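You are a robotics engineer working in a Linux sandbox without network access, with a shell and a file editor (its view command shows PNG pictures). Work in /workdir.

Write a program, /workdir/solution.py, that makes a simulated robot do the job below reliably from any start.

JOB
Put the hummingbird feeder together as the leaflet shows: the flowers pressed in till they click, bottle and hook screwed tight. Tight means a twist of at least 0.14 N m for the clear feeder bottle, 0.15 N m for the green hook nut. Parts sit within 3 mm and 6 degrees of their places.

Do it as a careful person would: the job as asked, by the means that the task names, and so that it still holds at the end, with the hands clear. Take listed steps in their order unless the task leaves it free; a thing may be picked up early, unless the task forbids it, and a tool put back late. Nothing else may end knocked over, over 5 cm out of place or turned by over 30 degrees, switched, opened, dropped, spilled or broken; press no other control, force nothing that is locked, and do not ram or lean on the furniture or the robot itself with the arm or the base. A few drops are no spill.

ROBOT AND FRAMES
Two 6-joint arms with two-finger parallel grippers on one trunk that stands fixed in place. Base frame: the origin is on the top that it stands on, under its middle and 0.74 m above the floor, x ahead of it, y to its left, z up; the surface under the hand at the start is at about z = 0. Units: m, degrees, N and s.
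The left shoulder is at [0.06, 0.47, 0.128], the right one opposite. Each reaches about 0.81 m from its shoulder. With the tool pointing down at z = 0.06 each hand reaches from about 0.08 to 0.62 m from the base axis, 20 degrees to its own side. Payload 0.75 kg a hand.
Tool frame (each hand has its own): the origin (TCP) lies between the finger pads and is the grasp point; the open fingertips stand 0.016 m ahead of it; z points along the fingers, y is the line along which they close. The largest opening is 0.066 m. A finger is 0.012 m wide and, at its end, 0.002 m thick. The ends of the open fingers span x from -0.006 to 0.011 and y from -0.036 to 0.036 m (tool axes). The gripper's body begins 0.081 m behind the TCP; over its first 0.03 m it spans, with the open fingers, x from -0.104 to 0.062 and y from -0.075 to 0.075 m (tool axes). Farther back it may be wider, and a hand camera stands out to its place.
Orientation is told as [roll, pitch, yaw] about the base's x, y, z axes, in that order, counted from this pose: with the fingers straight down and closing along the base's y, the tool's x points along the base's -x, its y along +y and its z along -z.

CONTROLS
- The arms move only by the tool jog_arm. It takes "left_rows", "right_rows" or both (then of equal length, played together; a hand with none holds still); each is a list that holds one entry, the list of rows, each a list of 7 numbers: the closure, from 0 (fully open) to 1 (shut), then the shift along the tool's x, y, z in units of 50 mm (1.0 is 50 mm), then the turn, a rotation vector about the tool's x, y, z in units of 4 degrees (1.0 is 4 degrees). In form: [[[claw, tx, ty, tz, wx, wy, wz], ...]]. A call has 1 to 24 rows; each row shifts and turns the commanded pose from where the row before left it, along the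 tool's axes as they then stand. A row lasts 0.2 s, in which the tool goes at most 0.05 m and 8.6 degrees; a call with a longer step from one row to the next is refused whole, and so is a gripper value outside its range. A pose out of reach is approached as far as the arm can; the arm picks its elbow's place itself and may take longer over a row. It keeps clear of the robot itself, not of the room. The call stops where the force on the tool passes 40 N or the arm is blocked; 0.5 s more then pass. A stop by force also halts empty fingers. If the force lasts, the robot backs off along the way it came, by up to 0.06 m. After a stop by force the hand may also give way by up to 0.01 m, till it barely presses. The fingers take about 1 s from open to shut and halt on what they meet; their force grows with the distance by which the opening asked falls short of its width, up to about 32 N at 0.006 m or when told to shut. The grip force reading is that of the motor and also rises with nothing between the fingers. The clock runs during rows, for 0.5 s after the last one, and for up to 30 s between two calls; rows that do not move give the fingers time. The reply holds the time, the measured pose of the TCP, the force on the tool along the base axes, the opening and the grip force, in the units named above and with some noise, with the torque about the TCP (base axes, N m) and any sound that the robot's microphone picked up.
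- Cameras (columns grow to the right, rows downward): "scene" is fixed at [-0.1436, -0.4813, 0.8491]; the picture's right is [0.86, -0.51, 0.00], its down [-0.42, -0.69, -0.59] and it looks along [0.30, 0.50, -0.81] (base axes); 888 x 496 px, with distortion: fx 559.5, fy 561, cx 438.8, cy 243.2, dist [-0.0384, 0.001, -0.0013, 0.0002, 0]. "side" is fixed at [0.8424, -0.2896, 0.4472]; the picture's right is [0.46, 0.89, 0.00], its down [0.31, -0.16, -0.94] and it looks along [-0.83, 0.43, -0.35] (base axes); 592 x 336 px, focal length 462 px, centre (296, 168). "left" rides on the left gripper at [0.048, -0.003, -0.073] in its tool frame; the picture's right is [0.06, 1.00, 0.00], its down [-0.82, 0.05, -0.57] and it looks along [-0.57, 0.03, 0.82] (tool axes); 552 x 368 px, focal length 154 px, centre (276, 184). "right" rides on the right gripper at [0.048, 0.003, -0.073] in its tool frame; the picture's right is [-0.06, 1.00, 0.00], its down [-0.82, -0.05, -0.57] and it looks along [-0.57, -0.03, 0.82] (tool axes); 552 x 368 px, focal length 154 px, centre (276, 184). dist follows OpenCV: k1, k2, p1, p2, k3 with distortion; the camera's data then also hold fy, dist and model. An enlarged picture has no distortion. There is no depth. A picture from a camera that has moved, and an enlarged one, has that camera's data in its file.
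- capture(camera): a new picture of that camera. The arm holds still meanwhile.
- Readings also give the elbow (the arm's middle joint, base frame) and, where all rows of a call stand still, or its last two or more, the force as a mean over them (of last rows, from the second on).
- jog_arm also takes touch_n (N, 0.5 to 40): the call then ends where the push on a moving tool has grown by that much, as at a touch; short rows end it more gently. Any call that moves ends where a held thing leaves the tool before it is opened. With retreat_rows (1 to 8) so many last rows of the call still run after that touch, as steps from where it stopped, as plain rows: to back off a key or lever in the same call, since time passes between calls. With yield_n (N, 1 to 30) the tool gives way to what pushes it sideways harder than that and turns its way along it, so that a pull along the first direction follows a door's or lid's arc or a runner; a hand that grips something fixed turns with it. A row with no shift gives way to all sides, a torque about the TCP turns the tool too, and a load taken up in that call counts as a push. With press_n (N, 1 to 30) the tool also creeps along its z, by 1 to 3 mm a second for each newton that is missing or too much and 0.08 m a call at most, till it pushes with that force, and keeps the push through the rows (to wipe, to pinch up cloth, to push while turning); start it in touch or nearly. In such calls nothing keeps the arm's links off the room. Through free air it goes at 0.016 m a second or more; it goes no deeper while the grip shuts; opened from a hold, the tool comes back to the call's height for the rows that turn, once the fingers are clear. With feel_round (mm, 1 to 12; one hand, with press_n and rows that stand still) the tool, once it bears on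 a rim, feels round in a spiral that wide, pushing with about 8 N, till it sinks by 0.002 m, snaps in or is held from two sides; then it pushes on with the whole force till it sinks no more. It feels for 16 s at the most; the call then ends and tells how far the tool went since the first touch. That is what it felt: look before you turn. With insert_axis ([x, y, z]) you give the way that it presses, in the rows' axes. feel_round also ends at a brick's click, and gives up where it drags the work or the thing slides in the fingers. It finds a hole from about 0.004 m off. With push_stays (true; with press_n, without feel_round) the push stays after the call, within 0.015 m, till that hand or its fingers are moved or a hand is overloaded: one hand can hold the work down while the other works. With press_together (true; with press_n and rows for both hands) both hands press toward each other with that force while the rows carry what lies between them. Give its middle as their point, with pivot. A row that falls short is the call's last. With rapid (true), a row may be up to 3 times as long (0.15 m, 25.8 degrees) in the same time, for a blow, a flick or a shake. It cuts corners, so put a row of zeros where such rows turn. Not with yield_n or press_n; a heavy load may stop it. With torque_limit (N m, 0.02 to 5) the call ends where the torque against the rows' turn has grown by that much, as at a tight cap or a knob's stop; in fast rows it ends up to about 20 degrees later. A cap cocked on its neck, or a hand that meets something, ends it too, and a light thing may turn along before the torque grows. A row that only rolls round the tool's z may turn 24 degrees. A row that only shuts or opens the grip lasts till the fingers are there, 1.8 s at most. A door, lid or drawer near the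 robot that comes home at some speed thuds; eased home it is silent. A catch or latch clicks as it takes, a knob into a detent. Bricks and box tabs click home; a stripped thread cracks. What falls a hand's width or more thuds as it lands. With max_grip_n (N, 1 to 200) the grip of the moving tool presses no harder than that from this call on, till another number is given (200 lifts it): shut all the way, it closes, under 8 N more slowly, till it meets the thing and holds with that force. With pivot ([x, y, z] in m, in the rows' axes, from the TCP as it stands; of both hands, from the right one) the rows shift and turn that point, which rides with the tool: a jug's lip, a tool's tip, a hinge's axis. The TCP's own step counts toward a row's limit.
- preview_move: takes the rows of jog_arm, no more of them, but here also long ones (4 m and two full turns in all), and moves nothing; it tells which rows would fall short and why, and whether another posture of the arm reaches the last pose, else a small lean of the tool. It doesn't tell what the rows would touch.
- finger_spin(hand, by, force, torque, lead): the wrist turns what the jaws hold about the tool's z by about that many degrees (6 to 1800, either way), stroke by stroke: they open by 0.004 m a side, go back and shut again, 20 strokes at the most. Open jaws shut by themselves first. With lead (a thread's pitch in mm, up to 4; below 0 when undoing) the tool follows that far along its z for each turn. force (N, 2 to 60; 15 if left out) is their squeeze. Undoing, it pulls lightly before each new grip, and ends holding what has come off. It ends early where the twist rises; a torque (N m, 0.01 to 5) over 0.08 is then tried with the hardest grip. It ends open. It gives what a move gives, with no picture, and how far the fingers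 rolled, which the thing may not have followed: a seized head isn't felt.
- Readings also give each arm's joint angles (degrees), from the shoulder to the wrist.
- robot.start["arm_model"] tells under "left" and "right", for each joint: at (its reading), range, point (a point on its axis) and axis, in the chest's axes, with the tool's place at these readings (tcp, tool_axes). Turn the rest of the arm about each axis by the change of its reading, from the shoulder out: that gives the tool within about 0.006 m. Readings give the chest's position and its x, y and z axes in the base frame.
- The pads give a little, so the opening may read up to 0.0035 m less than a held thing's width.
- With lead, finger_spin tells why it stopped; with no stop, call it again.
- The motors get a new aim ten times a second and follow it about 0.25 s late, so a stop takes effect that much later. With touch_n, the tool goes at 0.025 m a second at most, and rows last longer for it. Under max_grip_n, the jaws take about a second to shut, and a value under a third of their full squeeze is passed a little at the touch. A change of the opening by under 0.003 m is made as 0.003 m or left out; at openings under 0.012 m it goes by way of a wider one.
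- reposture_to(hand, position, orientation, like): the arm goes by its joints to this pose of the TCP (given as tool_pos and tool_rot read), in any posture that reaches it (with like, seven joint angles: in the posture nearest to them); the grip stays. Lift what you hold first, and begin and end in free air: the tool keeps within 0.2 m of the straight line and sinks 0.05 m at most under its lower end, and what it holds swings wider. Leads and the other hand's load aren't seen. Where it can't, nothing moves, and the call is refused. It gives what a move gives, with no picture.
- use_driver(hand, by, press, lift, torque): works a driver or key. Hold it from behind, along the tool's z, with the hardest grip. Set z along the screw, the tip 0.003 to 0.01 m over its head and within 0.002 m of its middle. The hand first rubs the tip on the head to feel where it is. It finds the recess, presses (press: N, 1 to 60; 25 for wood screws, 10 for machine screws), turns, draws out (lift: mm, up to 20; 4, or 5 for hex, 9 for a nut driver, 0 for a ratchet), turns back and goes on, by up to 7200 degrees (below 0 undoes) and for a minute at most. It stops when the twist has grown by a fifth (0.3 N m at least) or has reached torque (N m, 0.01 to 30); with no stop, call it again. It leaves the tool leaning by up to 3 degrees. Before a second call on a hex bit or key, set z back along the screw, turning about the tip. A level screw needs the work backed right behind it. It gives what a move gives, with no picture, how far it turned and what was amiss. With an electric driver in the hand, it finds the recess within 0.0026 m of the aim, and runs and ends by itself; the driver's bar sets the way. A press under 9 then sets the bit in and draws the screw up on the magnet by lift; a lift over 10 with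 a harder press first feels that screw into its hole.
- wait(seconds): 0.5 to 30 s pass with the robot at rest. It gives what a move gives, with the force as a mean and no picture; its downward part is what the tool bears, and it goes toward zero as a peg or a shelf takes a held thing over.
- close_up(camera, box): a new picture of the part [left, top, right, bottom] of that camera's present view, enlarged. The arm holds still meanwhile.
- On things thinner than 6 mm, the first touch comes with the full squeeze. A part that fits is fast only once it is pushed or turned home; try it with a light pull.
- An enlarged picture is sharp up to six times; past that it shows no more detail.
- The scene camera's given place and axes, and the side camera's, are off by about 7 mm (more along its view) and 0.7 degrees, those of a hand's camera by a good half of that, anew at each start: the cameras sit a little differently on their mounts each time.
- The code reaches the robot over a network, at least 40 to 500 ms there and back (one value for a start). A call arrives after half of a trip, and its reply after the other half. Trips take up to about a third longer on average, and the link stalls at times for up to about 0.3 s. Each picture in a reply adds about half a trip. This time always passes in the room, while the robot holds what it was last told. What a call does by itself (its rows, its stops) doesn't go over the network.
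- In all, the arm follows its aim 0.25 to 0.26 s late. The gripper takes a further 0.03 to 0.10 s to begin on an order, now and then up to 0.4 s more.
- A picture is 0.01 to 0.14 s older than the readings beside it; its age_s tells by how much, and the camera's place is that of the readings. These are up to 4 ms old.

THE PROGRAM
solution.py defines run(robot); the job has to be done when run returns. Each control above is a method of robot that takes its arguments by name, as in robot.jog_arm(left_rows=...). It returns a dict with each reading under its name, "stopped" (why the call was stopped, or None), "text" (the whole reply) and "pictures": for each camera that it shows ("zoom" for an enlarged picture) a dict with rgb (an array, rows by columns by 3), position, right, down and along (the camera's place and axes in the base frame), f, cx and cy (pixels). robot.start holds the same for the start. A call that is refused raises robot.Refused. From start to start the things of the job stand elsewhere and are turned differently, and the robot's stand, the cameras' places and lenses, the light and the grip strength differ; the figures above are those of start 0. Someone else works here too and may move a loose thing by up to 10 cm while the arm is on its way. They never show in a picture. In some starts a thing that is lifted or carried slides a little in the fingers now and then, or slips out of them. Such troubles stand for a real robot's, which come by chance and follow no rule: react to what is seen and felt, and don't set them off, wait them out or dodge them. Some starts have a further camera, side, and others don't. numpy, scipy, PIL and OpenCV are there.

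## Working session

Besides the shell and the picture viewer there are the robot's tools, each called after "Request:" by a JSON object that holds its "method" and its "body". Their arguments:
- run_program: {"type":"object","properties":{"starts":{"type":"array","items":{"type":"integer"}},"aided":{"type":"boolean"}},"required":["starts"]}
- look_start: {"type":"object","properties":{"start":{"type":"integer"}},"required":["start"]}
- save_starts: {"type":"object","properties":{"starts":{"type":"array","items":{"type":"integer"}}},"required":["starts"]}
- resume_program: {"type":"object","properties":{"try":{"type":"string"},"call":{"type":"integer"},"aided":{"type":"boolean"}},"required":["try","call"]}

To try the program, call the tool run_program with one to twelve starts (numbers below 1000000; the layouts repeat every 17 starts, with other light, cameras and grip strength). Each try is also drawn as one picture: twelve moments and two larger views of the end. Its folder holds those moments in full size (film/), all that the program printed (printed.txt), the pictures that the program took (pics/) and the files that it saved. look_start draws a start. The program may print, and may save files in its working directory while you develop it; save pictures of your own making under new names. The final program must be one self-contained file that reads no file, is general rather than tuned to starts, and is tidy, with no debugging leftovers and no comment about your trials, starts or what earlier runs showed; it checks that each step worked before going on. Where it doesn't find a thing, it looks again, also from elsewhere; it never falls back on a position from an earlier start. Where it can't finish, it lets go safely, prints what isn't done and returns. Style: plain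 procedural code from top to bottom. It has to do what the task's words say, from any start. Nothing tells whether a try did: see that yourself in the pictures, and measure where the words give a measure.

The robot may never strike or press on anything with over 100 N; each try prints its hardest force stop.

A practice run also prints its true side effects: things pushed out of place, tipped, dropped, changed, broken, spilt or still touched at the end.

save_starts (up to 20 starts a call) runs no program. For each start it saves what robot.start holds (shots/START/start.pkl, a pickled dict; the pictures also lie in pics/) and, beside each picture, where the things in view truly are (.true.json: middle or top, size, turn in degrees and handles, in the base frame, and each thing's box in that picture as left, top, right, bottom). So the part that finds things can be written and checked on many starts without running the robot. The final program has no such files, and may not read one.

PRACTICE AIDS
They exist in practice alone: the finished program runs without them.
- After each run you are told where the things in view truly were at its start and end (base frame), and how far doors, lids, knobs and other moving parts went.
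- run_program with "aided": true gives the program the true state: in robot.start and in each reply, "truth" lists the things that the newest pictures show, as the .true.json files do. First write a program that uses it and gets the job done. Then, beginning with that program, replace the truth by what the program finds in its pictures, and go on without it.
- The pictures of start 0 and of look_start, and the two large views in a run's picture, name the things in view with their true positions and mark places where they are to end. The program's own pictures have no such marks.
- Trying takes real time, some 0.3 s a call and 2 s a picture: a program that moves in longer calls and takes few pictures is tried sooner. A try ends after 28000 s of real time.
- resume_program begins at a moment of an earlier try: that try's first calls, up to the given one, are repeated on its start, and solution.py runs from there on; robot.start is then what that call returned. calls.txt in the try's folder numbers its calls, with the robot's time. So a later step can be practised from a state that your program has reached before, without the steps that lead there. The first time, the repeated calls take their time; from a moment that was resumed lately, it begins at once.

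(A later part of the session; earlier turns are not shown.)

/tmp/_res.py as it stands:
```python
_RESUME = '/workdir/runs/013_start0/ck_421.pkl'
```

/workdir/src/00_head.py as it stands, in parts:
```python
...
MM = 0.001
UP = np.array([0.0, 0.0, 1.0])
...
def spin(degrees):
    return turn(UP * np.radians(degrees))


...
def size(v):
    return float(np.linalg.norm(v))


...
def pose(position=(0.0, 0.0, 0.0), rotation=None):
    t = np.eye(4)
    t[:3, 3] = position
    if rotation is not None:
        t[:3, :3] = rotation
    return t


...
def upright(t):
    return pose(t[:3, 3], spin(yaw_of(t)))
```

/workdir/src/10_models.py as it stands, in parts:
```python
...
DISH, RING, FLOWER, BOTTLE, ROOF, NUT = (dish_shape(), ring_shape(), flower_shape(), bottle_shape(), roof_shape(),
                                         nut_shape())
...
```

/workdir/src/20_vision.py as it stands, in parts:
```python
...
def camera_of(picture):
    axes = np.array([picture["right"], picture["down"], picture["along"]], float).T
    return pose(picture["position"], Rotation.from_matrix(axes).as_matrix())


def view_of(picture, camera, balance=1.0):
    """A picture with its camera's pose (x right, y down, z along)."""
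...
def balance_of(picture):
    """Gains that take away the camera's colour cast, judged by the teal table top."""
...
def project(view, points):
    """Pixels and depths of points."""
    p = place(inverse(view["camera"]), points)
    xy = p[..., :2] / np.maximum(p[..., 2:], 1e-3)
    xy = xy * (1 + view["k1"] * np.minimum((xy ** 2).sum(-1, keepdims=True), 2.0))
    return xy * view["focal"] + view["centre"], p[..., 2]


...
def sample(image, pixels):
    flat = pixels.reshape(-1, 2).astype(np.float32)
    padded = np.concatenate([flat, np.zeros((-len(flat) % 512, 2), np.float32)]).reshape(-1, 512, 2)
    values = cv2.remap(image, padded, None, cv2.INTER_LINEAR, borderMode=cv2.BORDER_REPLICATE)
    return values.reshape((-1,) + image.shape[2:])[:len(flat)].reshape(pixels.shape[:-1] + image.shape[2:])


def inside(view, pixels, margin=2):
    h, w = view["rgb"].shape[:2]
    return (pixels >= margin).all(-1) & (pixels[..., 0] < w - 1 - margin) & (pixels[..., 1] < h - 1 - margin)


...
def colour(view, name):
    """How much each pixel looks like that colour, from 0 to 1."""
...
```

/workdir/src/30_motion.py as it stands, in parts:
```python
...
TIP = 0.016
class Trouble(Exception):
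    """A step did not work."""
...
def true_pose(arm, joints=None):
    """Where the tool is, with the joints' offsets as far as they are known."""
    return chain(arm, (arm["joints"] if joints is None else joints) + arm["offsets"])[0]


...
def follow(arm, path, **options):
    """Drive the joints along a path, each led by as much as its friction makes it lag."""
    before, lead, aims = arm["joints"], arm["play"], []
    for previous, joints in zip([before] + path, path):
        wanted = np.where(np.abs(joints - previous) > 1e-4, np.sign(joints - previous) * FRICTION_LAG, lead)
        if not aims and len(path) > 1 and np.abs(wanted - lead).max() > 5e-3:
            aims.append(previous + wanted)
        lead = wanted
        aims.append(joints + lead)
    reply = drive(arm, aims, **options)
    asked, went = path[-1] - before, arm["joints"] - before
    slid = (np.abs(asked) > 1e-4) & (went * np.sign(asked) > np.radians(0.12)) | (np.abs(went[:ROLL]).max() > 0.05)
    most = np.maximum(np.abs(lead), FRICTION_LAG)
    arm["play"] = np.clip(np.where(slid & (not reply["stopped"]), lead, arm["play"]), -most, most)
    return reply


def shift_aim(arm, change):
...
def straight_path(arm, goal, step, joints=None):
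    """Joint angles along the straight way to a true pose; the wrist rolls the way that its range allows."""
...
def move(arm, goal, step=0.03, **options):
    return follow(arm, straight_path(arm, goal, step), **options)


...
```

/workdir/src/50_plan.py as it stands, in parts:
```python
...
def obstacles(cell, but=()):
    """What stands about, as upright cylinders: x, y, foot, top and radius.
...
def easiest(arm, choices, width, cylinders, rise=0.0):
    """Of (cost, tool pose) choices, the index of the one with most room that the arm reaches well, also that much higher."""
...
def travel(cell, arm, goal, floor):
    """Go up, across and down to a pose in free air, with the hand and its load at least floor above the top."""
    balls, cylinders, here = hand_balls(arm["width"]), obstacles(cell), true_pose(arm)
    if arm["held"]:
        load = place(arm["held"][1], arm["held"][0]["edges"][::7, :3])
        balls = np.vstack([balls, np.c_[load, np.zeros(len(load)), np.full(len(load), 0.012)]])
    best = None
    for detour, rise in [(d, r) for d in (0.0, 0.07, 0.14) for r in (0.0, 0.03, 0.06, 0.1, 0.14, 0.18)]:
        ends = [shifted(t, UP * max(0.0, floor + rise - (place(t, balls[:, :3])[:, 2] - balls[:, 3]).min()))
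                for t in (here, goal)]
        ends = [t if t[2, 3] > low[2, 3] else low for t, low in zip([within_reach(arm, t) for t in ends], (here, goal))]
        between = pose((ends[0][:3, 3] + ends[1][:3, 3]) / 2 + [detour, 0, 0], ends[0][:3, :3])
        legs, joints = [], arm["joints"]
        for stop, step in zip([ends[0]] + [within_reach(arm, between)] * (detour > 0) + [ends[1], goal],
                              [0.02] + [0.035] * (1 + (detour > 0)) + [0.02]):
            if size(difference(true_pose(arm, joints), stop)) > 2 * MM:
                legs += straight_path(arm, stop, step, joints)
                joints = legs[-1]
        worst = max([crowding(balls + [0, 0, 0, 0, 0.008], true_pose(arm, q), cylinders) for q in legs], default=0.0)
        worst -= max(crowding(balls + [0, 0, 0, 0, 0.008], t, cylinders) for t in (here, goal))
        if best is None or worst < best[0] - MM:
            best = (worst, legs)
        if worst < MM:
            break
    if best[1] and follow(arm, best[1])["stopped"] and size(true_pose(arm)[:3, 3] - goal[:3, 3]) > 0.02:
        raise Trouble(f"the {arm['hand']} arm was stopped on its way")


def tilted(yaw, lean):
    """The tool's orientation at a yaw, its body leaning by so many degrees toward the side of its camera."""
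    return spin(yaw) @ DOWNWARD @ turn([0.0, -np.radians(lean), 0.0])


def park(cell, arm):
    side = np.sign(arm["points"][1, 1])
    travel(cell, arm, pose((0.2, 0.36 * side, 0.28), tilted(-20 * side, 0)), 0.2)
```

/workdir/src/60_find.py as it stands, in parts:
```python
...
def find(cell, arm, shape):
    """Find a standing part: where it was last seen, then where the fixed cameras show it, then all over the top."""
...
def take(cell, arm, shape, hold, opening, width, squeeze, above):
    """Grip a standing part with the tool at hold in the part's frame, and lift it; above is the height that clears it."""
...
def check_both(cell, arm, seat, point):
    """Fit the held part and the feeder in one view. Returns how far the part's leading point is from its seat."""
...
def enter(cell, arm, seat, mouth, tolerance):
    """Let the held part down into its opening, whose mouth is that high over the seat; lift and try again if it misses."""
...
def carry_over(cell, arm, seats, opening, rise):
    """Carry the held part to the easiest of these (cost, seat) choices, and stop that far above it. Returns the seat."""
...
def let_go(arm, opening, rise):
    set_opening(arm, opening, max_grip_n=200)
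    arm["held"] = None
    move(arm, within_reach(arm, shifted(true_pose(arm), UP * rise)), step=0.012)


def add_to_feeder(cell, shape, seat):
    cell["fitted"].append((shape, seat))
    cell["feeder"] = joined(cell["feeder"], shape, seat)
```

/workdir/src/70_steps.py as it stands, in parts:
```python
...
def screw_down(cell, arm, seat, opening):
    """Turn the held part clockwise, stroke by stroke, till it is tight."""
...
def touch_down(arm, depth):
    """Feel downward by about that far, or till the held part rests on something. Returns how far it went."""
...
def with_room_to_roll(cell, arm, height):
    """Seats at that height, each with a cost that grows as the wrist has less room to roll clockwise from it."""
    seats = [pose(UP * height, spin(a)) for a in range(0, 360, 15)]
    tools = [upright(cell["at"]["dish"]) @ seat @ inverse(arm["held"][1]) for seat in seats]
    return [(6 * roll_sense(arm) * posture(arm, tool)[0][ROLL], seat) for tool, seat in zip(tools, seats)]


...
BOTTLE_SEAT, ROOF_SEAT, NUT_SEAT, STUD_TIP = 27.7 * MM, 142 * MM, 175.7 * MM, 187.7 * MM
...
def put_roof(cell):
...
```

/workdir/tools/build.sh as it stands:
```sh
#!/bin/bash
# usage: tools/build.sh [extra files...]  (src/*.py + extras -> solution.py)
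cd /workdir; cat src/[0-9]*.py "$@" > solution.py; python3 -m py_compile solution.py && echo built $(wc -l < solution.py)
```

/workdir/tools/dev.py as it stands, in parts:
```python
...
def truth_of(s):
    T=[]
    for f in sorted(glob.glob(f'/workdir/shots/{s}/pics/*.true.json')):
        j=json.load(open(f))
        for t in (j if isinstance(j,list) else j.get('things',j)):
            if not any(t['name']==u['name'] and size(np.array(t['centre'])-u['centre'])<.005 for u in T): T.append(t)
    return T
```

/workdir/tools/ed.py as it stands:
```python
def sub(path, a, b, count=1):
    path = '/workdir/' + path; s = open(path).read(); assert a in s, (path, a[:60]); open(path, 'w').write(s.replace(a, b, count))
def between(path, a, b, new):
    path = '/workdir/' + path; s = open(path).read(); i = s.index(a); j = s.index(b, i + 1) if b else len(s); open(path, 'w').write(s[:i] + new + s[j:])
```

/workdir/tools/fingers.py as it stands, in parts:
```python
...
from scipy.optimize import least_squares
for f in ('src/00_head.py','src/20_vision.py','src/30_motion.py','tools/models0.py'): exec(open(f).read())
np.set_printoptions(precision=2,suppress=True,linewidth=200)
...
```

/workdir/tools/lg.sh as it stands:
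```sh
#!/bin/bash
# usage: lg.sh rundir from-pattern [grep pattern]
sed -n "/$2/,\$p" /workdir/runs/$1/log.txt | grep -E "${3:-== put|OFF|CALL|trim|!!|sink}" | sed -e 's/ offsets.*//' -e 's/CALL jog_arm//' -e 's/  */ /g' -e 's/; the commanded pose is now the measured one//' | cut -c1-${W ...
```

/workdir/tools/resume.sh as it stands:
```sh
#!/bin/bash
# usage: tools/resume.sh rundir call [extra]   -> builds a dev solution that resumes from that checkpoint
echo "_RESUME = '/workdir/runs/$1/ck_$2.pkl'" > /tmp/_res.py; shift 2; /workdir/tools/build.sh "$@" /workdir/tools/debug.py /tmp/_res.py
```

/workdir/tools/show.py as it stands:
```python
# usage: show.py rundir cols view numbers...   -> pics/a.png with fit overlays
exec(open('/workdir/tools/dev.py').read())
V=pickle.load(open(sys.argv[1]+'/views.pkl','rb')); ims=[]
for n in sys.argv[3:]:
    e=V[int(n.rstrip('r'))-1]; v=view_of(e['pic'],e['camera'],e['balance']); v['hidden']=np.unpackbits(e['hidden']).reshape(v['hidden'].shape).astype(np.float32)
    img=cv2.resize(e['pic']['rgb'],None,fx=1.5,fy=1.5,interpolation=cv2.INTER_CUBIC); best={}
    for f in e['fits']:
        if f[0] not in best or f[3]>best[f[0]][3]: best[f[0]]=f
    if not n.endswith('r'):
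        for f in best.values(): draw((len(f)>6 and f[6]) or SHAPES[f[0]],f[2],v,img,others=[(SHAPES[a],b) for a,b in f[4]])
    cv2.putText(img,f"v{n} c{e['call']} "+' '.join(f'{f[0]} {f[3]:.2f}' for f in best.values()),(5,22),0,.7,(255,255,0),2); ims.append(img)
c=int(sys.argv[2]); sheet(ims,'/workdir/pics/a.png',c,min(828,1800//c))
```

Request:
{"method": "resume_program", "body": {"try": "013_start0", "call": 421, "aided": true}}

```text
start 0: the program ran to its end; ended at 843 s after 78 calls; force stops 11, the hardest at 48 N; side effects: none; picture: runs/015_start0/film.png
truly, at the start (base frame, m): red feeder dish middle [0.17, 0.014, 0.02], turned -99.0 degrees; green perch ring middle [0.043, 0.22, 0.006], turned -77.0 degrees; red feeder roof middle [0.229, 0.209, 0.017], turned -92.0 degrees; yellow feeder flower middle [0.016, -0.122, 0.019], turned -85.0 degrees; yellow feeder flower middle [0.021, -0.182, 0.019], turned -85.0 degrees; yellow feeder flower middle [0.075, -0.117, 0.019], turned -85.0 degrees; yellow feeder flower middle [0.08, -0.177, 0.019], turned -85.0 degrees; clear feeder bottle middle [0.057, -0.248, 0.086], turned -85.0 degrees; green hook nut middle [0.15, -0.093, 0.026], turned -113.0 degrees; leaflet middle [0.449, 0.256, 0.133], turned -80.0 degrees; drying board middle [0.051, -0.183, 0.009], turned -85.0 degrees
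truly, at the end (base frame, m): red feeder dish middle [0.166, 0.025, 0.02], turned -123.0 degrees; green perch ring middle [0.166, 0.024, 0.012], turned -122.0 degrees; red feeder roof middle [0.166, 0.026, 0.159], turned -86.0 degrees; yellow feeder flower middle [0.204, 0.032, 0.036], turned -135.0 degrees; yellow feeder flower middle [0.158, 0.062, 0.036], turned -106.0 degrees; yellow feeder flower middle [0.174, -0.014, 0.036], turned -119.0 degrees; yellow feeder flower middle [0.128, 0.016, 0.036], turned -135.0 degrees; clear feeder bottle middle [0.166, 0.025, 0.108], turned -117.0 degrees; green hook nut middle [0.15, -0.093, 0.026], turned -113.0 degrees; drying board middle [0.053, -0.186, 0.009], turned -84.0 degrees; leaflet middle [0.449, 0.256, 0.133], turned -80.0 degrees
drift [-0.2 -0.9 -0.3] lean 0 [163.5  11.4 187.6] [95.3 55.   0. ]
moved [ 0.  -0.   0.1]
gone 0.011390782903052954 [164.2  10.8 180. ]
gone 0.00524606641434841 [162.8  12.7 158.5]
roof at [162.5  12.3 141.7]
)
    ~~~~~~~~^^^^^^
  File "solution.py", line 1367, in assemble
    put_nut(cell)
    ~~~~~~~^^^^^^
  File "solution.py", line 1437, in g
    try: return f(*a, **k)
                ~^^^^^^^^^
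  File "solution.py", line 1324, in put_nut
    take(cell, arm, NUT, hold, 0.04, 0.025, 200, 0.02)
    ~~~~^^^^^^^^^^^^^^^^^^^^^^^^^^^^^^^^^^^^^^^^^^^^^^
  File "solution.py", line 1437, in g
    try: return f(*a, **k)
                ~^^^^^^^^^
  File "solution.py", line 1066, in take
    raise Trouble(f"the fingers did not close on the {name}")
<run_path>.Trouble: the fingers did not close on the nut

calls 499 views 23 clock 843.1
[499 843s] !! TROUBLE in take the fingers did not close on the nut
[499 843s] !! TROUBLE in put_nut the fingers did not close on the nut
```

```bash
cd /workdir; W=210 tools/lg.sh 015_start0 'take left roof' 'sink|==|trim|fit|CALL' | tail -62; python3 tools/show.py runs/015_start0 3 15 16 17 19 21 23
```

```text
(no output)
```

View /workdir/pics/a.png

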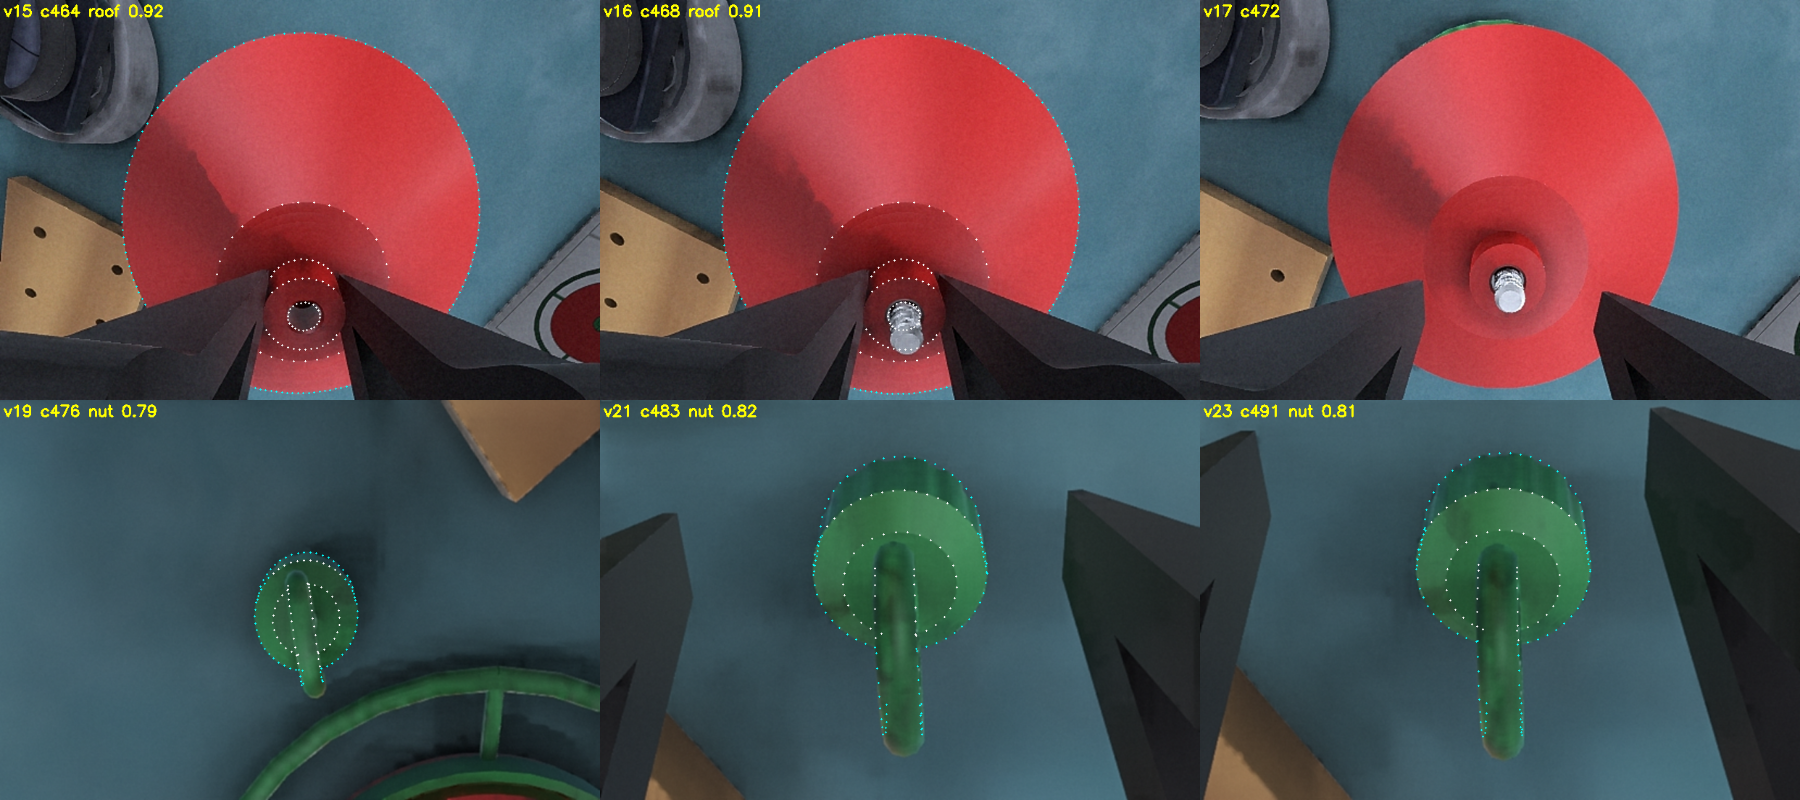

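```bash
cd /workdir
W=200 tools/lg.sh 015_start0 '== take' 'sink|==|trim|CALL' | tail -42
```

```text
[434 727s] == take left roof
[439 737s] trim False 1 [ 0.4 -0.8 -0.6] -> [-0.1 -0.4 2.6]
[442 741s] trim False 1 [ 0.7 -2. 0.8] -> [ 1.1 0.2 -1.8]
[447 748s] trim False 3 [ 0.2 -0.9 1.9] -> [-0.1 0.2 -1.3]
[451 753s] trim False 3 [ 0.2 0.8 -1.4] -> [ 1.1 -2.2 2.7]
[461 770s] trim True 1 [-1.4 2. -2. ] -> [-0.4 0.1 0.4]
[462 772s] sink:sink went 0.3 -0.4 -5.5 tilt 0.7 F -0 1 0 Mz 0.01 | play -0.07 0.83 -0.12 0.08 0.13 -0.06 | tau -0.03 0.37 0.08 -0.01 -0.08 -0.01 w 20.8
[463 774s] sink:sink went -0.0 -0.5 -5.9 tilt 0.9 F -0 1 1 Mz -0.04 | play -0.08 0.70 -0.11 0.09 0.00 -0.07 | tau 0.01 0.34 0.06 0.01 -0.16 0.04 w 20.8
[466 780s] sink:sink went -0.5 0.4 -5.2 tilt 0.5 F -0 2 2 Mz 0.00 | play 0.07 1.12 -0.22 -0.13 0.11 0.25 | tau 0.06 0.85 0.10 0.01 -0.34 0.00 w 20.8
[467 782s] sink:sink went -0.1 -0.2 -0.1 tilt 0.1 F -1 4 5 Mz -0.01 | play 0.03 1.29 -0.01 -0.07 -0.08 0.06 | tau 0.08 2.76 0.82 0.02 -0.66 0.01 w 20.8
[469 784s] sink:ease went 0.3 0.4 -0.1 tilt 0.1 F 0 -0 -0 Mz -0.02 | play 0.01 0.03 -0.06 0.08 -0.01 -0.04 | tau -0.06 -0.11 0.05 -0.03 0.15 0.02 w 20.8
[469 784s] == let_go left
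[473 793s] == put_nut 
[473 793s] == find right nut
[473 793s] == look_from_above right nut
[476 796s] == take right nut
[482 812s] {} stopped: stopped in row 2 (right hand): the force on the tool passed its limit at 48 N (the readings are from after the stop) F [-0.4, -2.4, 4.7] M [0.43, -0.18, -0.03] w 0.04 | stops so
[482 812s] trim False 1 [ -4.2 -13.8 -23.1] -> [ -4.5 -14.8 -23.3]
[484 815s] {} stopped: stopped in row 6 (right hand): the force on the tool passed its limit at 44 N (the readings are from after the stop) F [-0.2, -0.5, 4.2] M [0.37, -0.13, 0.01] w 0.04 | stops so 
[485 817s] {} stopped: stopped in row 6 (right hand): the force on the tool passed its limit at 44 N (the readings are from after the stop) F [0.1, -1.8, 4.6] M [0.48, -0.15, 0.0] w 0.04 | stops so fa
[485 817s] trim False 1 [ -5.5 -22.1 -41.7] -> [ -5.6 -22.5 -41.4]
[487 820s] {} stopped: stopped in row 7 (right hand): the force on the tool passed its limit at 44 N (the readings are from after the stop) F [-1.1, -1.9, 5.9] M [0.39, -0.18, -0.01] w 0.04 | stops so
[488 822s] {} stopped: stopped in row 5 (right hand): the force on the tool passed its limit at 47 N (the readings are from after the stop) F [-1.6, -1.3, 4.6] M [0.47, -0.15, -0.01] w 0.04 | stops so
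[489 824s] {} stopped: stopped in row 6 (right hand): the force on the tool passed its limit at 40 N (the readings are from after the stop) F [-0.6, -1.2, 4.6] M [0.27, -0.13, 0.0] w 0.04 | stops so f
[490 826s] {} stopped: stopped in row 6 (right hand): the force on the tool passed its limit at 40 N (the readings are from after the stop) F [-0.1, -1.3, 5.0] M [0.34, -0.14, -0.02] w 0.04 | stops so
[490 826s] trim False 3 [ -6.5 -24. -45. ] -> [ -5.9 -23.7 -44.2]
[492 829s] {} stopped: stopped in row 8 (right hand): the force on the tool passed its limit at 41 N (the readings are from after the stop) F [-0.6, -1.5, 3.8] M [0.34, -0.11, 0.01] w 0.04 | stops so 
[493 831s] {} stopped: stopped in row 6 (right hand): the force on the tool passed its limit at 43 N (the readings are from after the stop) F [0.0, 0.0, 4.1] M [0.2, -0.12, -0.01] w 0.04 | stops so fa
[494 834s] {} stopped: stopped in row 6 (right hand): the force on the tool passed its limit at 42 N (the readings are from after the stop) F [-1.1, -1.3, 4.8] M [0.42, -0.17, -0.01] w 0.04 | stops so
[495 836s] {} stopped: stopped in row 6 (right hand): the force on the tool passed its limit at 43 N (the readings are from after the stop) F [-0.1, -0.6, 4.9] M [0.3, -0.11, 0.03] w 0.04 | stops so f
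[495 836s] trim False 3 [ -6.5 -23.8 -44. ] -> [ -5.1 -23.8 -43.3]
```

View /workdir/runs/015_start0/film.png

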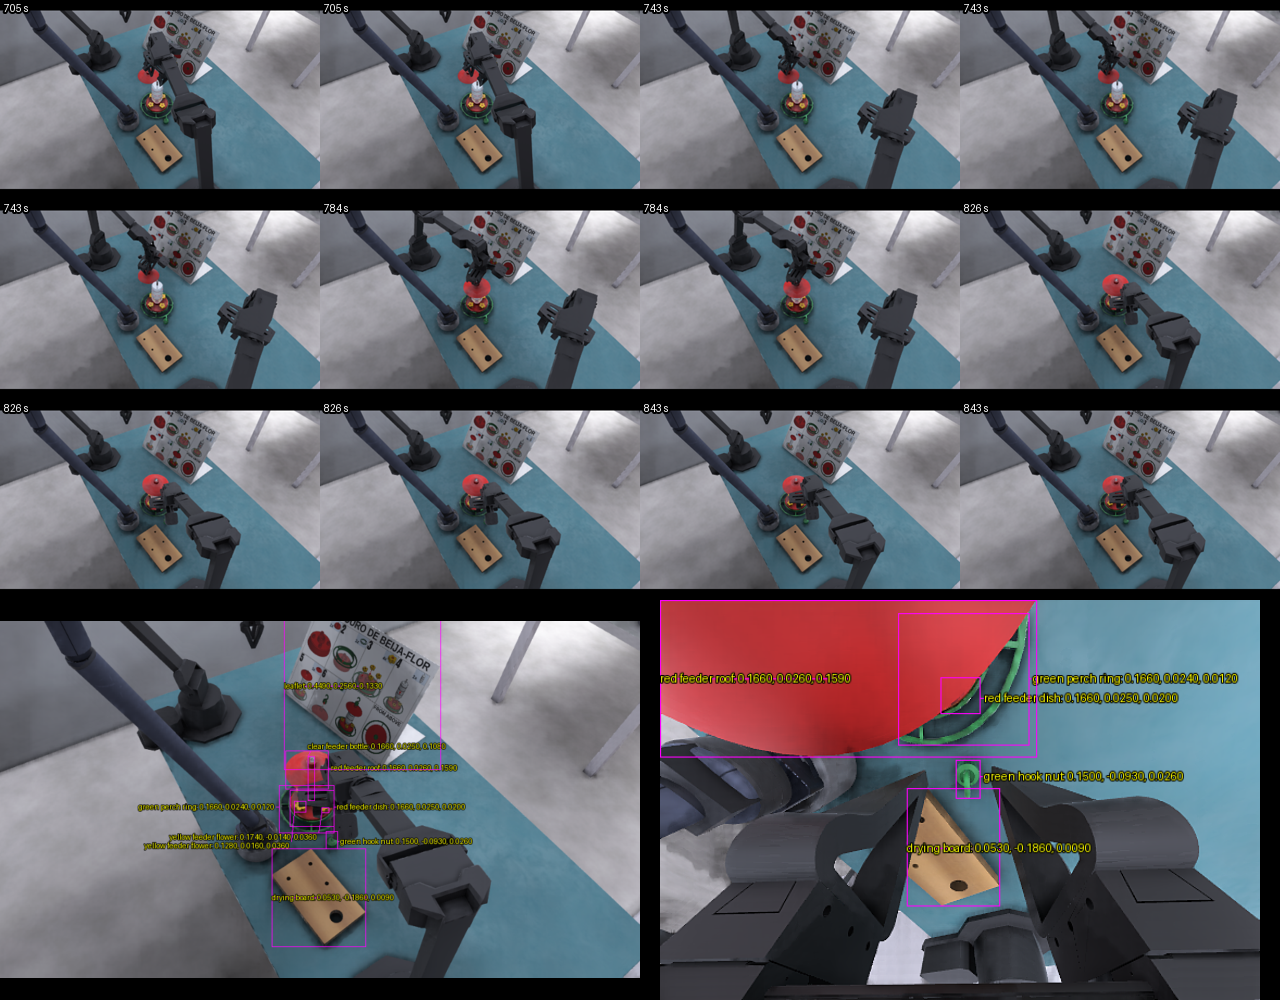

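```bash
cd /workdir; python3 - <<'E'
exec(open('/workdir/tools/ed.py').read())
sub('src/30_motion.py','''    arm["play"] = np.clip(np.where(slid & (not reply["stopped"]), lead, arm["play"]), -most, most)
    return reply
''','''    arm["play"] = np.clip(np.where(slid & (not reply["stopped"]), lead, arm["play"]), -most, most)
    if reply["stopped"]:
        raise Trouble(f"the {arm['hand']} arm was stopped on its way")
''')
sub('src/50_plan.py','''    if best[1] and follow(arm, best[1])["stopped"] and size(true_pose(arm)[:3, 3] - goal[:3, 3]) > 0.02:
        raise Trouble(f"the {arm['hand']} arm was stopped on its way")
''','''    if best[1]:
        follow(arm, best[1])
''')
sub('src/30_motion.py','    return follow(arm, straight_path(arm, goal, step), **options)','    follow(arm, straight_path(arm, goal, step), **options)')
E
grep -h "stopped: [^N]" runs/0*/log.txt | sed 's/.*stopped: //; s/ F \[.*//; s/[0-9]\+/N/g' | sort | uniq -c
cat > /tmp/x6.py <<'E'

def assemble(cell):
    arm = cell["arms"]["right"]
    if len(cell["fitted"]) == 6:
        nut = upright(find(cell, arm, NUT))
        holds = [pose(UP * (TIP + 2.5 * MM), tilted(a + b, 0)) for a in (0, 180) for b in (-30, -15, 0, 15, 30)]
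        hold = holds[easiest(arm, [(0.0, nut @ hold) for hold in holds], 0.04, obstacles(cell, ("nut",)), 0.06)]
        take(cell, arm, NUT, hold, 0.04, 0.025, 200, 0.02)
        park(cell, arm)
        put_roof(cell)
    put_nut(cell)

def put_nut(cell):
    arm = cell["arms"]["right"]
    seat = carry_over(cell, arm, with_room_to_roll(cell, arm, NUT_SEAT), 0.04, 0.025)
    check_both(cell, arm, seat, (0, 0, 0))
    off = enter(cell, arm, seat, STUD_TIP - NUT_SEAT, 0.7 * MM)
    touch_down(arm, off[2] - 2 * MM)
    screw_down(cell, arm, seat, 0.04)
    let_go(arm, 0.04, 0.06)
    add_to_feeder(cell, NUT, seat)
    park(cell, arm)
    raise SystemExit
E
tools/resume.sh 013_start0 421 /tmp/x6.py
```

```text
      3 stopped in row N (right hand): it sank and bears again, or is held from two sides; the commanded pose is now the measured one
     11 stopped in row N (right hand): the force on the tool passed its limit at N N (the readings are from after the stop); the commanded pose is now the measured one
      2 stopped in row N (right hand): the torque grew by the amount asked; the commanded pose is now the measured one
built 1496
```

Request:
{"method": "resume_program", "body": {"try": "013_start0", "call": 421, "aided": true}}

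```text
start 0: the program ran to its end; ended at 998 s after 141 calls; force stops 0; side effects: none; picture: runs/016_start0/film.png
truly, at the start (base frame, m): red feeder dish middle [0.17, 0.014, 0.02], turned -99.0 degrees; green perch ring middle [0.043, 0.22, 0.006], turned -77.0 degrees; red feeder roof middle [0.229, 0.209, 0.017], turned -92.0 degrees; yellow feeder flower middle [0.016, -0.122, 0.019], turned -85.0 degrees; yellow feeder flower middle [0.021, -0.182, 0.019], turned -85.0 degrees; yellow feeder flower middle [0.075, -0.117, 0.019], turned -85.0 degrees; yellow feeder flower middle [0.08, -0.177, 0.019], turned -85.0 degrees; clear feeder bottle middle [0.057, -0.248, 0.086], turned -85.0 degrees; green hook nut middle [0.15, -0.093, 0.026], turned -113.0 degrees; leaflet middle [0.449, 0.256, 0.133], turned -80.0 degrees; drying board middle [0.051, -0.183, 0.009], turned -85.0 degrees
truly, at the end (base frame, m): red feeder dish middle [0.165, 0.014, 0.02], turned -125.0 degrees; green perch ring middle [0.165, 0.014, 0.012], turned -124.0 degrees; red feeder roof middle [0.166, 0.013, 0.159], turned -86.0 degrees; yellow feeder flower middle [0.203, 0.02, 0.036], turned -137.0 degrees; yellow feeder flower middle [0.159, 0.051, 0.036], turned -108.0 degrees; yellow feeder flower middle [0.172, -0.025, 0.036], turned -121.0 degrees; yellow feeder flower middle [0.126, 0.007, 0.036], turned -137.0 degrees; clear feeder bottle middle [0.165, 0.014, 0.108], turned -120.0 degrees; green hook nut middle [0.165, 0.014, 0.202], turned 82.0 degrees; leaflet middle [0.449, 0.256, 0.133], turned -80.0 degrees; drying board middle [0.053, -0.186, 0.009], turned -84.0 degrees
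drift [-0.3 -1.  -0.4] lean 0 [163.3  11.3 187.5] [95.3 55.   0. ]
moved [ 0.2 -0.1 -0.1]
gone 0.013762803590815081 [163.7  10.8 177. ]
gone 0.006237792010530846 [163.2  12.6 158.4]
roof at [162.9  12.2 141.4]
calls 562 views 34 clock 998.2
```

```bash
cd /workdir; W=200 tools/lg.sh 016_start0 '== put_nut' 'sink|OFF|heard|fit dish' | sed 's/^\[\([0-9]*\) [0-9]*s\]/\1/; s/sink://; s/went//' | cut -c1-165 | head -70; python3 tools/show.py runs/016_start0 3 26 28 34; ls runs/016_start0/ck*
```

```text
497 v25 fit dish 0.12 moved [-1.1 -1.2 0.2] [ 0.1 -0.1 0. ] at [162.1 10.1 0.2] tilt 0.1
497 v25 fit dish 0.95 moved [-14. 7.8 0.3] [ 0.3 -0. -3.6] at [149.2 19. 0.3] tilt 0.3
497 OFF [16.4 -6.7 12.3] rel tilt 1.7
502 v26 fit dish 0.95 moved [-0.1 0.4 -0.2] [ 0.2 -0.1 2.6] at [148.9 18.1 -0.3] tilt 0.3
502 OFF [ 0.6 0.5 14.6] rel tilt 0.3
506 v27 fit dish 0.95 moved [-0.2 0. -0.3] [-0. 0.1 1.1] at [148.6 17.3 -0.5] tilt 0.1
506 OFF [ 0.3 0.4 16.3] rel tilt 0.2
507 sink  0.3 1.6 -5.4 tilt 0.2 F -1 -2 2 Mz 0.04 | play 0.06 1.32 -0.08 0.01 0.42 0.11 | tau -0.10 1.38 0.33 -0.01 -0.49 0.04 w 23.9
508 v28 fit dish 0.97 moved [0.4 0.1 0.3] [0. 0. 0.] at [149.1 17. -0. ] tilt 0.1
508 OFF [ 0.5 2.1 11. ] rel tilt 0.5
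509 sink  -0.8 -1.6 3.2 tilt 0.3 F 1 1 -2 Mz 0.01 | play -0.08 -1.04 0.31 0.20 -0.49 0.04 | tau 0.11 -0.84 -0.19 0.03 0.34 0.01 w 23.9
514 v29 fit dish 0.96 moved [-0.2 -0. -0.2] [-0.1 -0.1 0.2] at [149. 16.8 -0.3] tilt 0.1
514 OFF [ 0.5 0.4 14.1] rel tilt 0.4
515 sink  0.4 -0.1 -7.3 tilt 1.1 F -0 -2 -1 Mz 0.02 | play -0.09 0.77 0.03 0.36 -0.17 0.12 | tau -0.02 -0.10 -0.52 -0.05 -0.47 0.02 w 23.9
516 v30 fit dish 1.00 moved [ 0.5 -0.6 0.3] [0. 0.1 0. ] at [149.5 16.2 0.1] tilt 0.1
516 OFF [0.2 0.7 7. ] rel tilt 1.7
517 sink  0.0 0.2 -0.8 tilt 0.2 F -0 -5 6 Mz 0.04 | play -0.05 1.38 0.16 0.09 -0.02 -0.08 | tau 0.23 3.61 1.27 -0.04 -0.79 0.03 w 23.9
518 bear  0.9 -0.5 -0.4 tilt 0.2 F -0 -4 16 Mz 0.05 | play 0.06 1.97 0.97 0.18 -0.49 -0.05 | tau 0.31 8.18 3.99 0.15 -0.85 0.05 w 23.9
519 ROLL 130/130  0.0 0.4 -1.6 tilt 0.2 F 0 -2 15 Mz 0.02 | play 0.07 1.65 1.20 0.12 -0.69 0.26 | tau 0.37 7.50 3.93 0.35 -0.55 0.02 w 23.9
520 ROLL 130/130  -0.0 0.3 -1.3 tilt 0.1 F 0 -2 13 Mz 0.02 | play 0.11 1.71 0.85 -0.00 -0.28 0.17 | tau 0.44 6.98 3.69 0.36 -0.39 0.01 w 23.9
521 ROLL 65/65  -0.1 0.0 -0.9 tilt 0.1 F 0 -1 13 Mz 0.05 | play 0.07 1.72 0.67 0.07 -0.13 0.15 | tau 0.15 6.45 3.56 0.08 -0.21 0.05 w 23.9
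522 ease  -0.3 -0.3 0.1 tilt 0.4 F 1 4 3 Mz 0.03 | play 0.07 -0.03 0.08 -0.05 -0.05 0.01 | tau 0.29 1.32 1.48 0.09 0.65 0.04 w 23.9
523 v31 fit dish 0.99 moved [ 0.9 0.1 -0. ] [-0.2 0.1 0.1] at [150.4 16.2 0. ] tilt 0.2
523 OFF [-0.1 0.5 3.8] rel tilt 0.1
525 ROLL -335/-335  -0.2 -0.3 0.1 tilt 0.1 F -0 1 -0 Mz 0.00 | play 0.01 -0.03 -0.17 0.08 0.06 -0.39 | tau -0.30 -0.20 0.06 -0.16 0.17 0.00 w 39.8
527 bear  0.3 0.2 -0.1 tilt 0.1 F 0 -2 11 Mz -0.04 | play 0.06 1.44 0.51 0.11 -0.05 -0.36 | tau 0.36 5.88 2.96 0.28 -0.55 -0.04 w 23.9
528 bear  -0.0 0.1 -0.1 tilt 0.1 F -0 -3 15 Mz -0.03 | play 0.08 1.84 0.58 0.12 0.14 -0.28 | tau 0.33 7.65 3.93 0.18 -0.57 -0.03 w 23.9
529 ROLL 130/130  -0.4 0.7 -1.2 tilt 0.1 F 1 1 13 Mz 0.05 | play -0.03 1.60 0.74 0.25 0.08 -0.08 | tau 0.14 6.49 4.09 0.17 0.28 0.05 w 23.7
530 ROLL 130/130  0.9 -0.4 -1.4 tilt 0.3 F 0 -2 11 Mz 0.03 | play 0.16 1.46 0.69 0.03 0.02 0.17 | tau 0.31 5.82 3.00 0.20 -0.34 0.02 w 23.7
531 bear  0.1 0.0 -0.1 tilt 0.2 F 1 2 18 Mz 0.03 | play 0.25 1.76 1.05 0.02 -0.00 0.07 | tau 0.22 8.76 5.56 0.28 0.34 0.04 w 23.7
532 bear  -0.2 -0.1 0.1 tilt 0.0 F 1 1 15 Mz 0.02 | play 0.31 1.47 0.94 -0.05 0.07 0.05 | tau 0.24 7.73 4.86 0.24 0.38 0.01 w 23.7
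533 ROLL 75/75  -0.7 -0.7 -0.8 tilt 0.2 F 1 -1 13 Mz 0.03 | play 0.19 1.64 0.51 0.08 0.25 0.34 | tau 0.35 6.57 3.77 0.18 -0.08 0.03 w 23.4
534 ease  -0.2 0.3 0.1 tilt 0.2 F 1 3 6 Mz 0.04 | play -0.06 0.11 -0.18 0.09 0.18 -0.46 | tau 0.00 2.74 2.12 -0.02 0.38 0.05 w 23.4
535 v32 fit dish 1.00 moved [-0.6 -0.2 -0.1] [-0.1 0. 0.1] at [149.9 16.2 -0.1] tilt 0.3
535 OFF [0.1 0.1 1.4] rel tilt 0.7
537 ROLL -335/-335  -0.2 0.4 0.5 tilt 0.1 F 0 2 1 Mz 0.01 | play -0.08 0.12 -0.14 0.07 0.14 -0.46 | tau -0.05 0.42 0.66 -0.02 0.39 0.01 w 39.5
539 bear  0.1 0.0 -0.1 tilt 0.1 F 0 1 14 Mz 0.04 | play -0.03 1.41 0.53 0.09 -0.03 -0.23 | tau -0.04 6.91 4.30 0.18 0.16 0.05 w 23.1
540 ROLL 130/130  -0.2 0.3 -1.1 tilt 0.2 F 1 3 13 Mz 0.03 | play 0.02 1.40 0.35 -0.12 0.17 0.07 | tau 0.16 6.21 4.26 0.20 0.43 0.05 w 23.1
541 ROLL 130/130  0.3 -0.5 -1.2 tilt 0.3 F 0 -2 8 Mz 0.05 | play 0.05 1.35 0.21 -0.09 0.17 0.11 | tau 0.16 3.99 2.07 0.12 -0.23 0.04 w 23.1
542 bear  0.2 0.2 -0.1 tilt 0.1 F 1 1 18 Mz 0.00 | play 0.14 1.92 0.83 -0.18 -0.02 0.02 | tau 0.35 9.06 5.44 0.27 0.02 0.01 w 23.1
543 bear  -0.1 0.1 -0.0 tilt 0.1 F -0 -1 14 Mz -0.01 | play 0.18 1.58 0.70 -0.25 -0.01 -0.02 | tau 0.04 7.13 3.97 0.04 -0.34 0.00 w 23.1
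544 ROLL 75/75  -0.5 -0.2 -0.9 tilt 0.3 F 1 3 16 Mz 0.00 | play -0.01 1.80 0.16 0.11 0.42 -0.06 | tau 0.04 7.82 5.23 0.11 0.45 0.02 w 23.1
545 ease  -0.2 -0.0 0.2 tilt 0.0 F 0 -1 -0 Mz 0.01 | play -0.13 0.05 -0.04 0.21 0.01 -0.32 | tau 0.32 0.18 -0.13 0.11 -0.15 0.00 w 23.1
546 v33 fit dish 0.99 moved [-0.3 -0.2 0.1] [ 0.1 0. -0.1] at [149.8 16.3 0.1] tilt 0.2
546 OFF [ 0. 0.2 -0.2] rel tilt 0.5
548 ROLL -335/-335  -0.7 -0.3 0.1 tilt 0.2 F 0 2 0 Mz -0.01 | play -0.11 0.13 -0.23 -0.04 -0.00 -0.36 | tau -0.14 0.07 0.39 -0.09 0.30 -0.00 w 40.3
550 bear  0.5 0.0 -0.1 tilt 0.0 F 0 -1 10 Mz -0.02 | play -0.03 1.36 0.55 0.10 -0.08 -0.40 | tau 0.23 5.27 3.00 0.15 -0.07 -0.03 w 23.4
551 bear  0.2 -0.1 -0.2 tilt 0.1 F 1 -0 15 Mz -0.01 | play 0.06 1.86 0.70 0.09 0.04 -0.37 | tau 0.36 7.84 4.60 0.27 -0.02 -0.01 w 23.4
552 ROLL 130/85 STOP  -0.1 -0.1 -0.7 tilt 0.2 F -0 -2 0 Mz -0.05 | play 0.00 0.00 0.00 0.00 -0.00 0.00 | tau 0.16 0.20 -0.27 0.12 -0.36 -0.05 w 23.1
553 bear  0.3 0.1 -0.1 tilt 0.2 F 0 -0 14 Mz -0.06 | play 0.08 1.52 0.54 0.13 0.04 0.11 | tau 0.11 6.66 3.80 0.23 -0.29 -0.04 w 23.1
554 bear  0.1 0.1 -0.1 tilt 0.1 F -0 -1 22 Mz -0.04 | play 0.20 2.41 1.20 0.15 0.02 0.15 | tau 0.11 10.83 6.11 0.33 -0.36 -0.04 w 23.1
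555 bear  -0.1 -0.1 -0.2 tilt 0.2 F -0 -4 22 Mz 0.01 | play 0.31 2.62 1.57 0.08 -0.14 0.16 | tau 0.35 11.11 5.83 0.42 -0.69 0.00 w 23.1
556 bear  0.2 -0.1 -1.9 tilt 0.1 F 1 -1 23 Mz -0.03 | play 0.45 2.83 1.61 0.00 -0.02 0.06 | tau 0.61 11.76 6.84 0.54 -0.15 -0.03 w 23.1
557 ROLL 5/3  -0.3 0.4 -4.9 tilt 0.6 F 1 0 22 Mz 0.24 | play 0.30 2.30 1.55 0.28 -0.01 2.30 | tau 0.32 10.92 6.51 0.48 0.06 0.24 w 21.3
558 ease  -0.3 0.0 0.0 tilt 0.5 F 1 4 7 Mz -0.01 | play -0.00 -0.29 0.49 0.14 -0.40 -0.16 | tau 0.01 2.97 2.46 0.14 0.47 0.01 w 21.3
559 v34 fit dish 0.98 moved [ 0.5 -0. -0. ] [-0.1 -0. 0.1] at [150.4 16.4 0.1] tilt 0.2
559 OFF [-0.8 -0. -0.7] rel tilt 2.1
runs/016_start0/ck_444.pkl
runs/016_start0/ck_494.pkl
runs/016_start0/ck_517.pkl
```

View /workdir/pics/a.png

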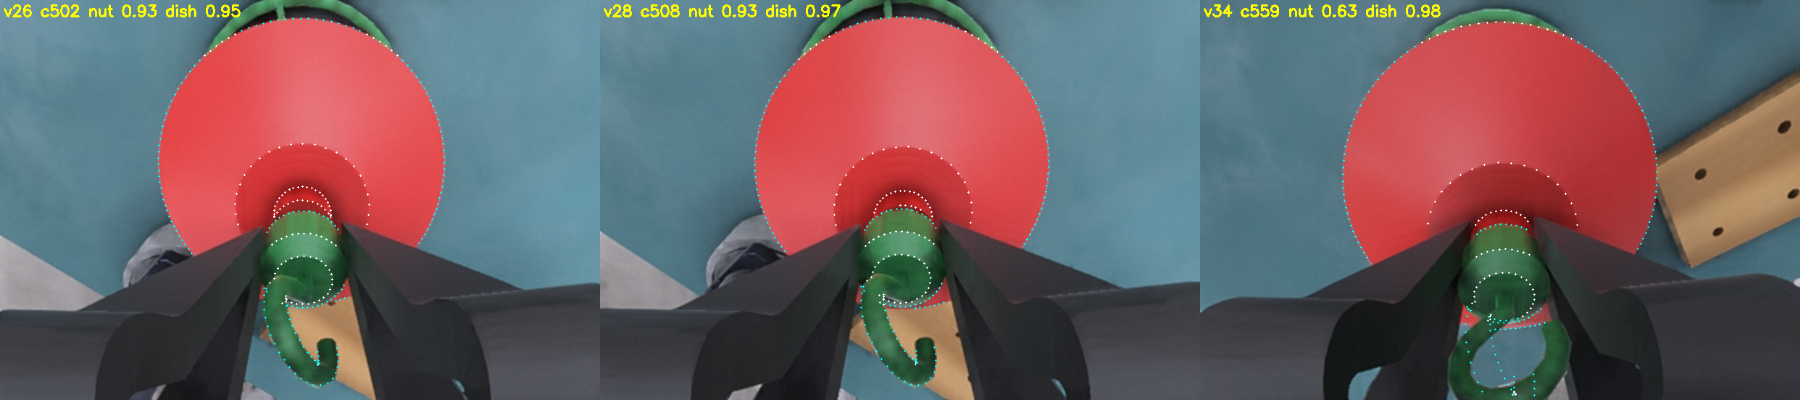

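```bash
cd /workdir
cat > /tmp/w.py <<'E'
exec(open('/workdir/tools/dev.py').read())
def board_of(picture, around):
    view = view_of(picture, camera_of(picture), balance_of(picture))
    steps = np.arange(-0.42, 0.42, 0.004)
    grid = np.stack(np.broadcast_arrays(0.15 + steps[:, None], steps[None, :], 0.014), -1)
    pixels = project(view, grid)[0]
    wood = (sample(colour(view, "wood"), pixels) > 0.5) & inside(view, pixels)
    wood = cv2.morphologyEx(np.uint8(wood), cv2.MORPH_OPEN, np.ones((4, 4)))
    return grid, wood
ims=[]
for s in range(17):
    st=pickle.load(open(f'shots/{s}/start.pkl','rb')); T=truth_of(s); b=[t for t in T if 'board' in t['name']][0]
    grid,wood=board_of(st['pictures']['scene'],None)
    loc=(grid[...,:2]-b['centre'][:2])@spin(b['yaw'])[:2,:2]; inb=(np.abs(loc)<[.095,.055]).all(-1)
    im=np.stack([wood*255,inb*120,wood*0],-1).astype(np.uint8); ims.append(np.pad(im,((2,2),(2,2),(0,0)),constant_values=255))
ims.append(ims[0]*0)
cv2.imwrite('pics/a.png',np.vstack([np.hstack(ims[i:i+6]) for i in range(0,18,6)])[...,::-1])
E
python3 /tmp/w.py
```

```text
(no output)
```

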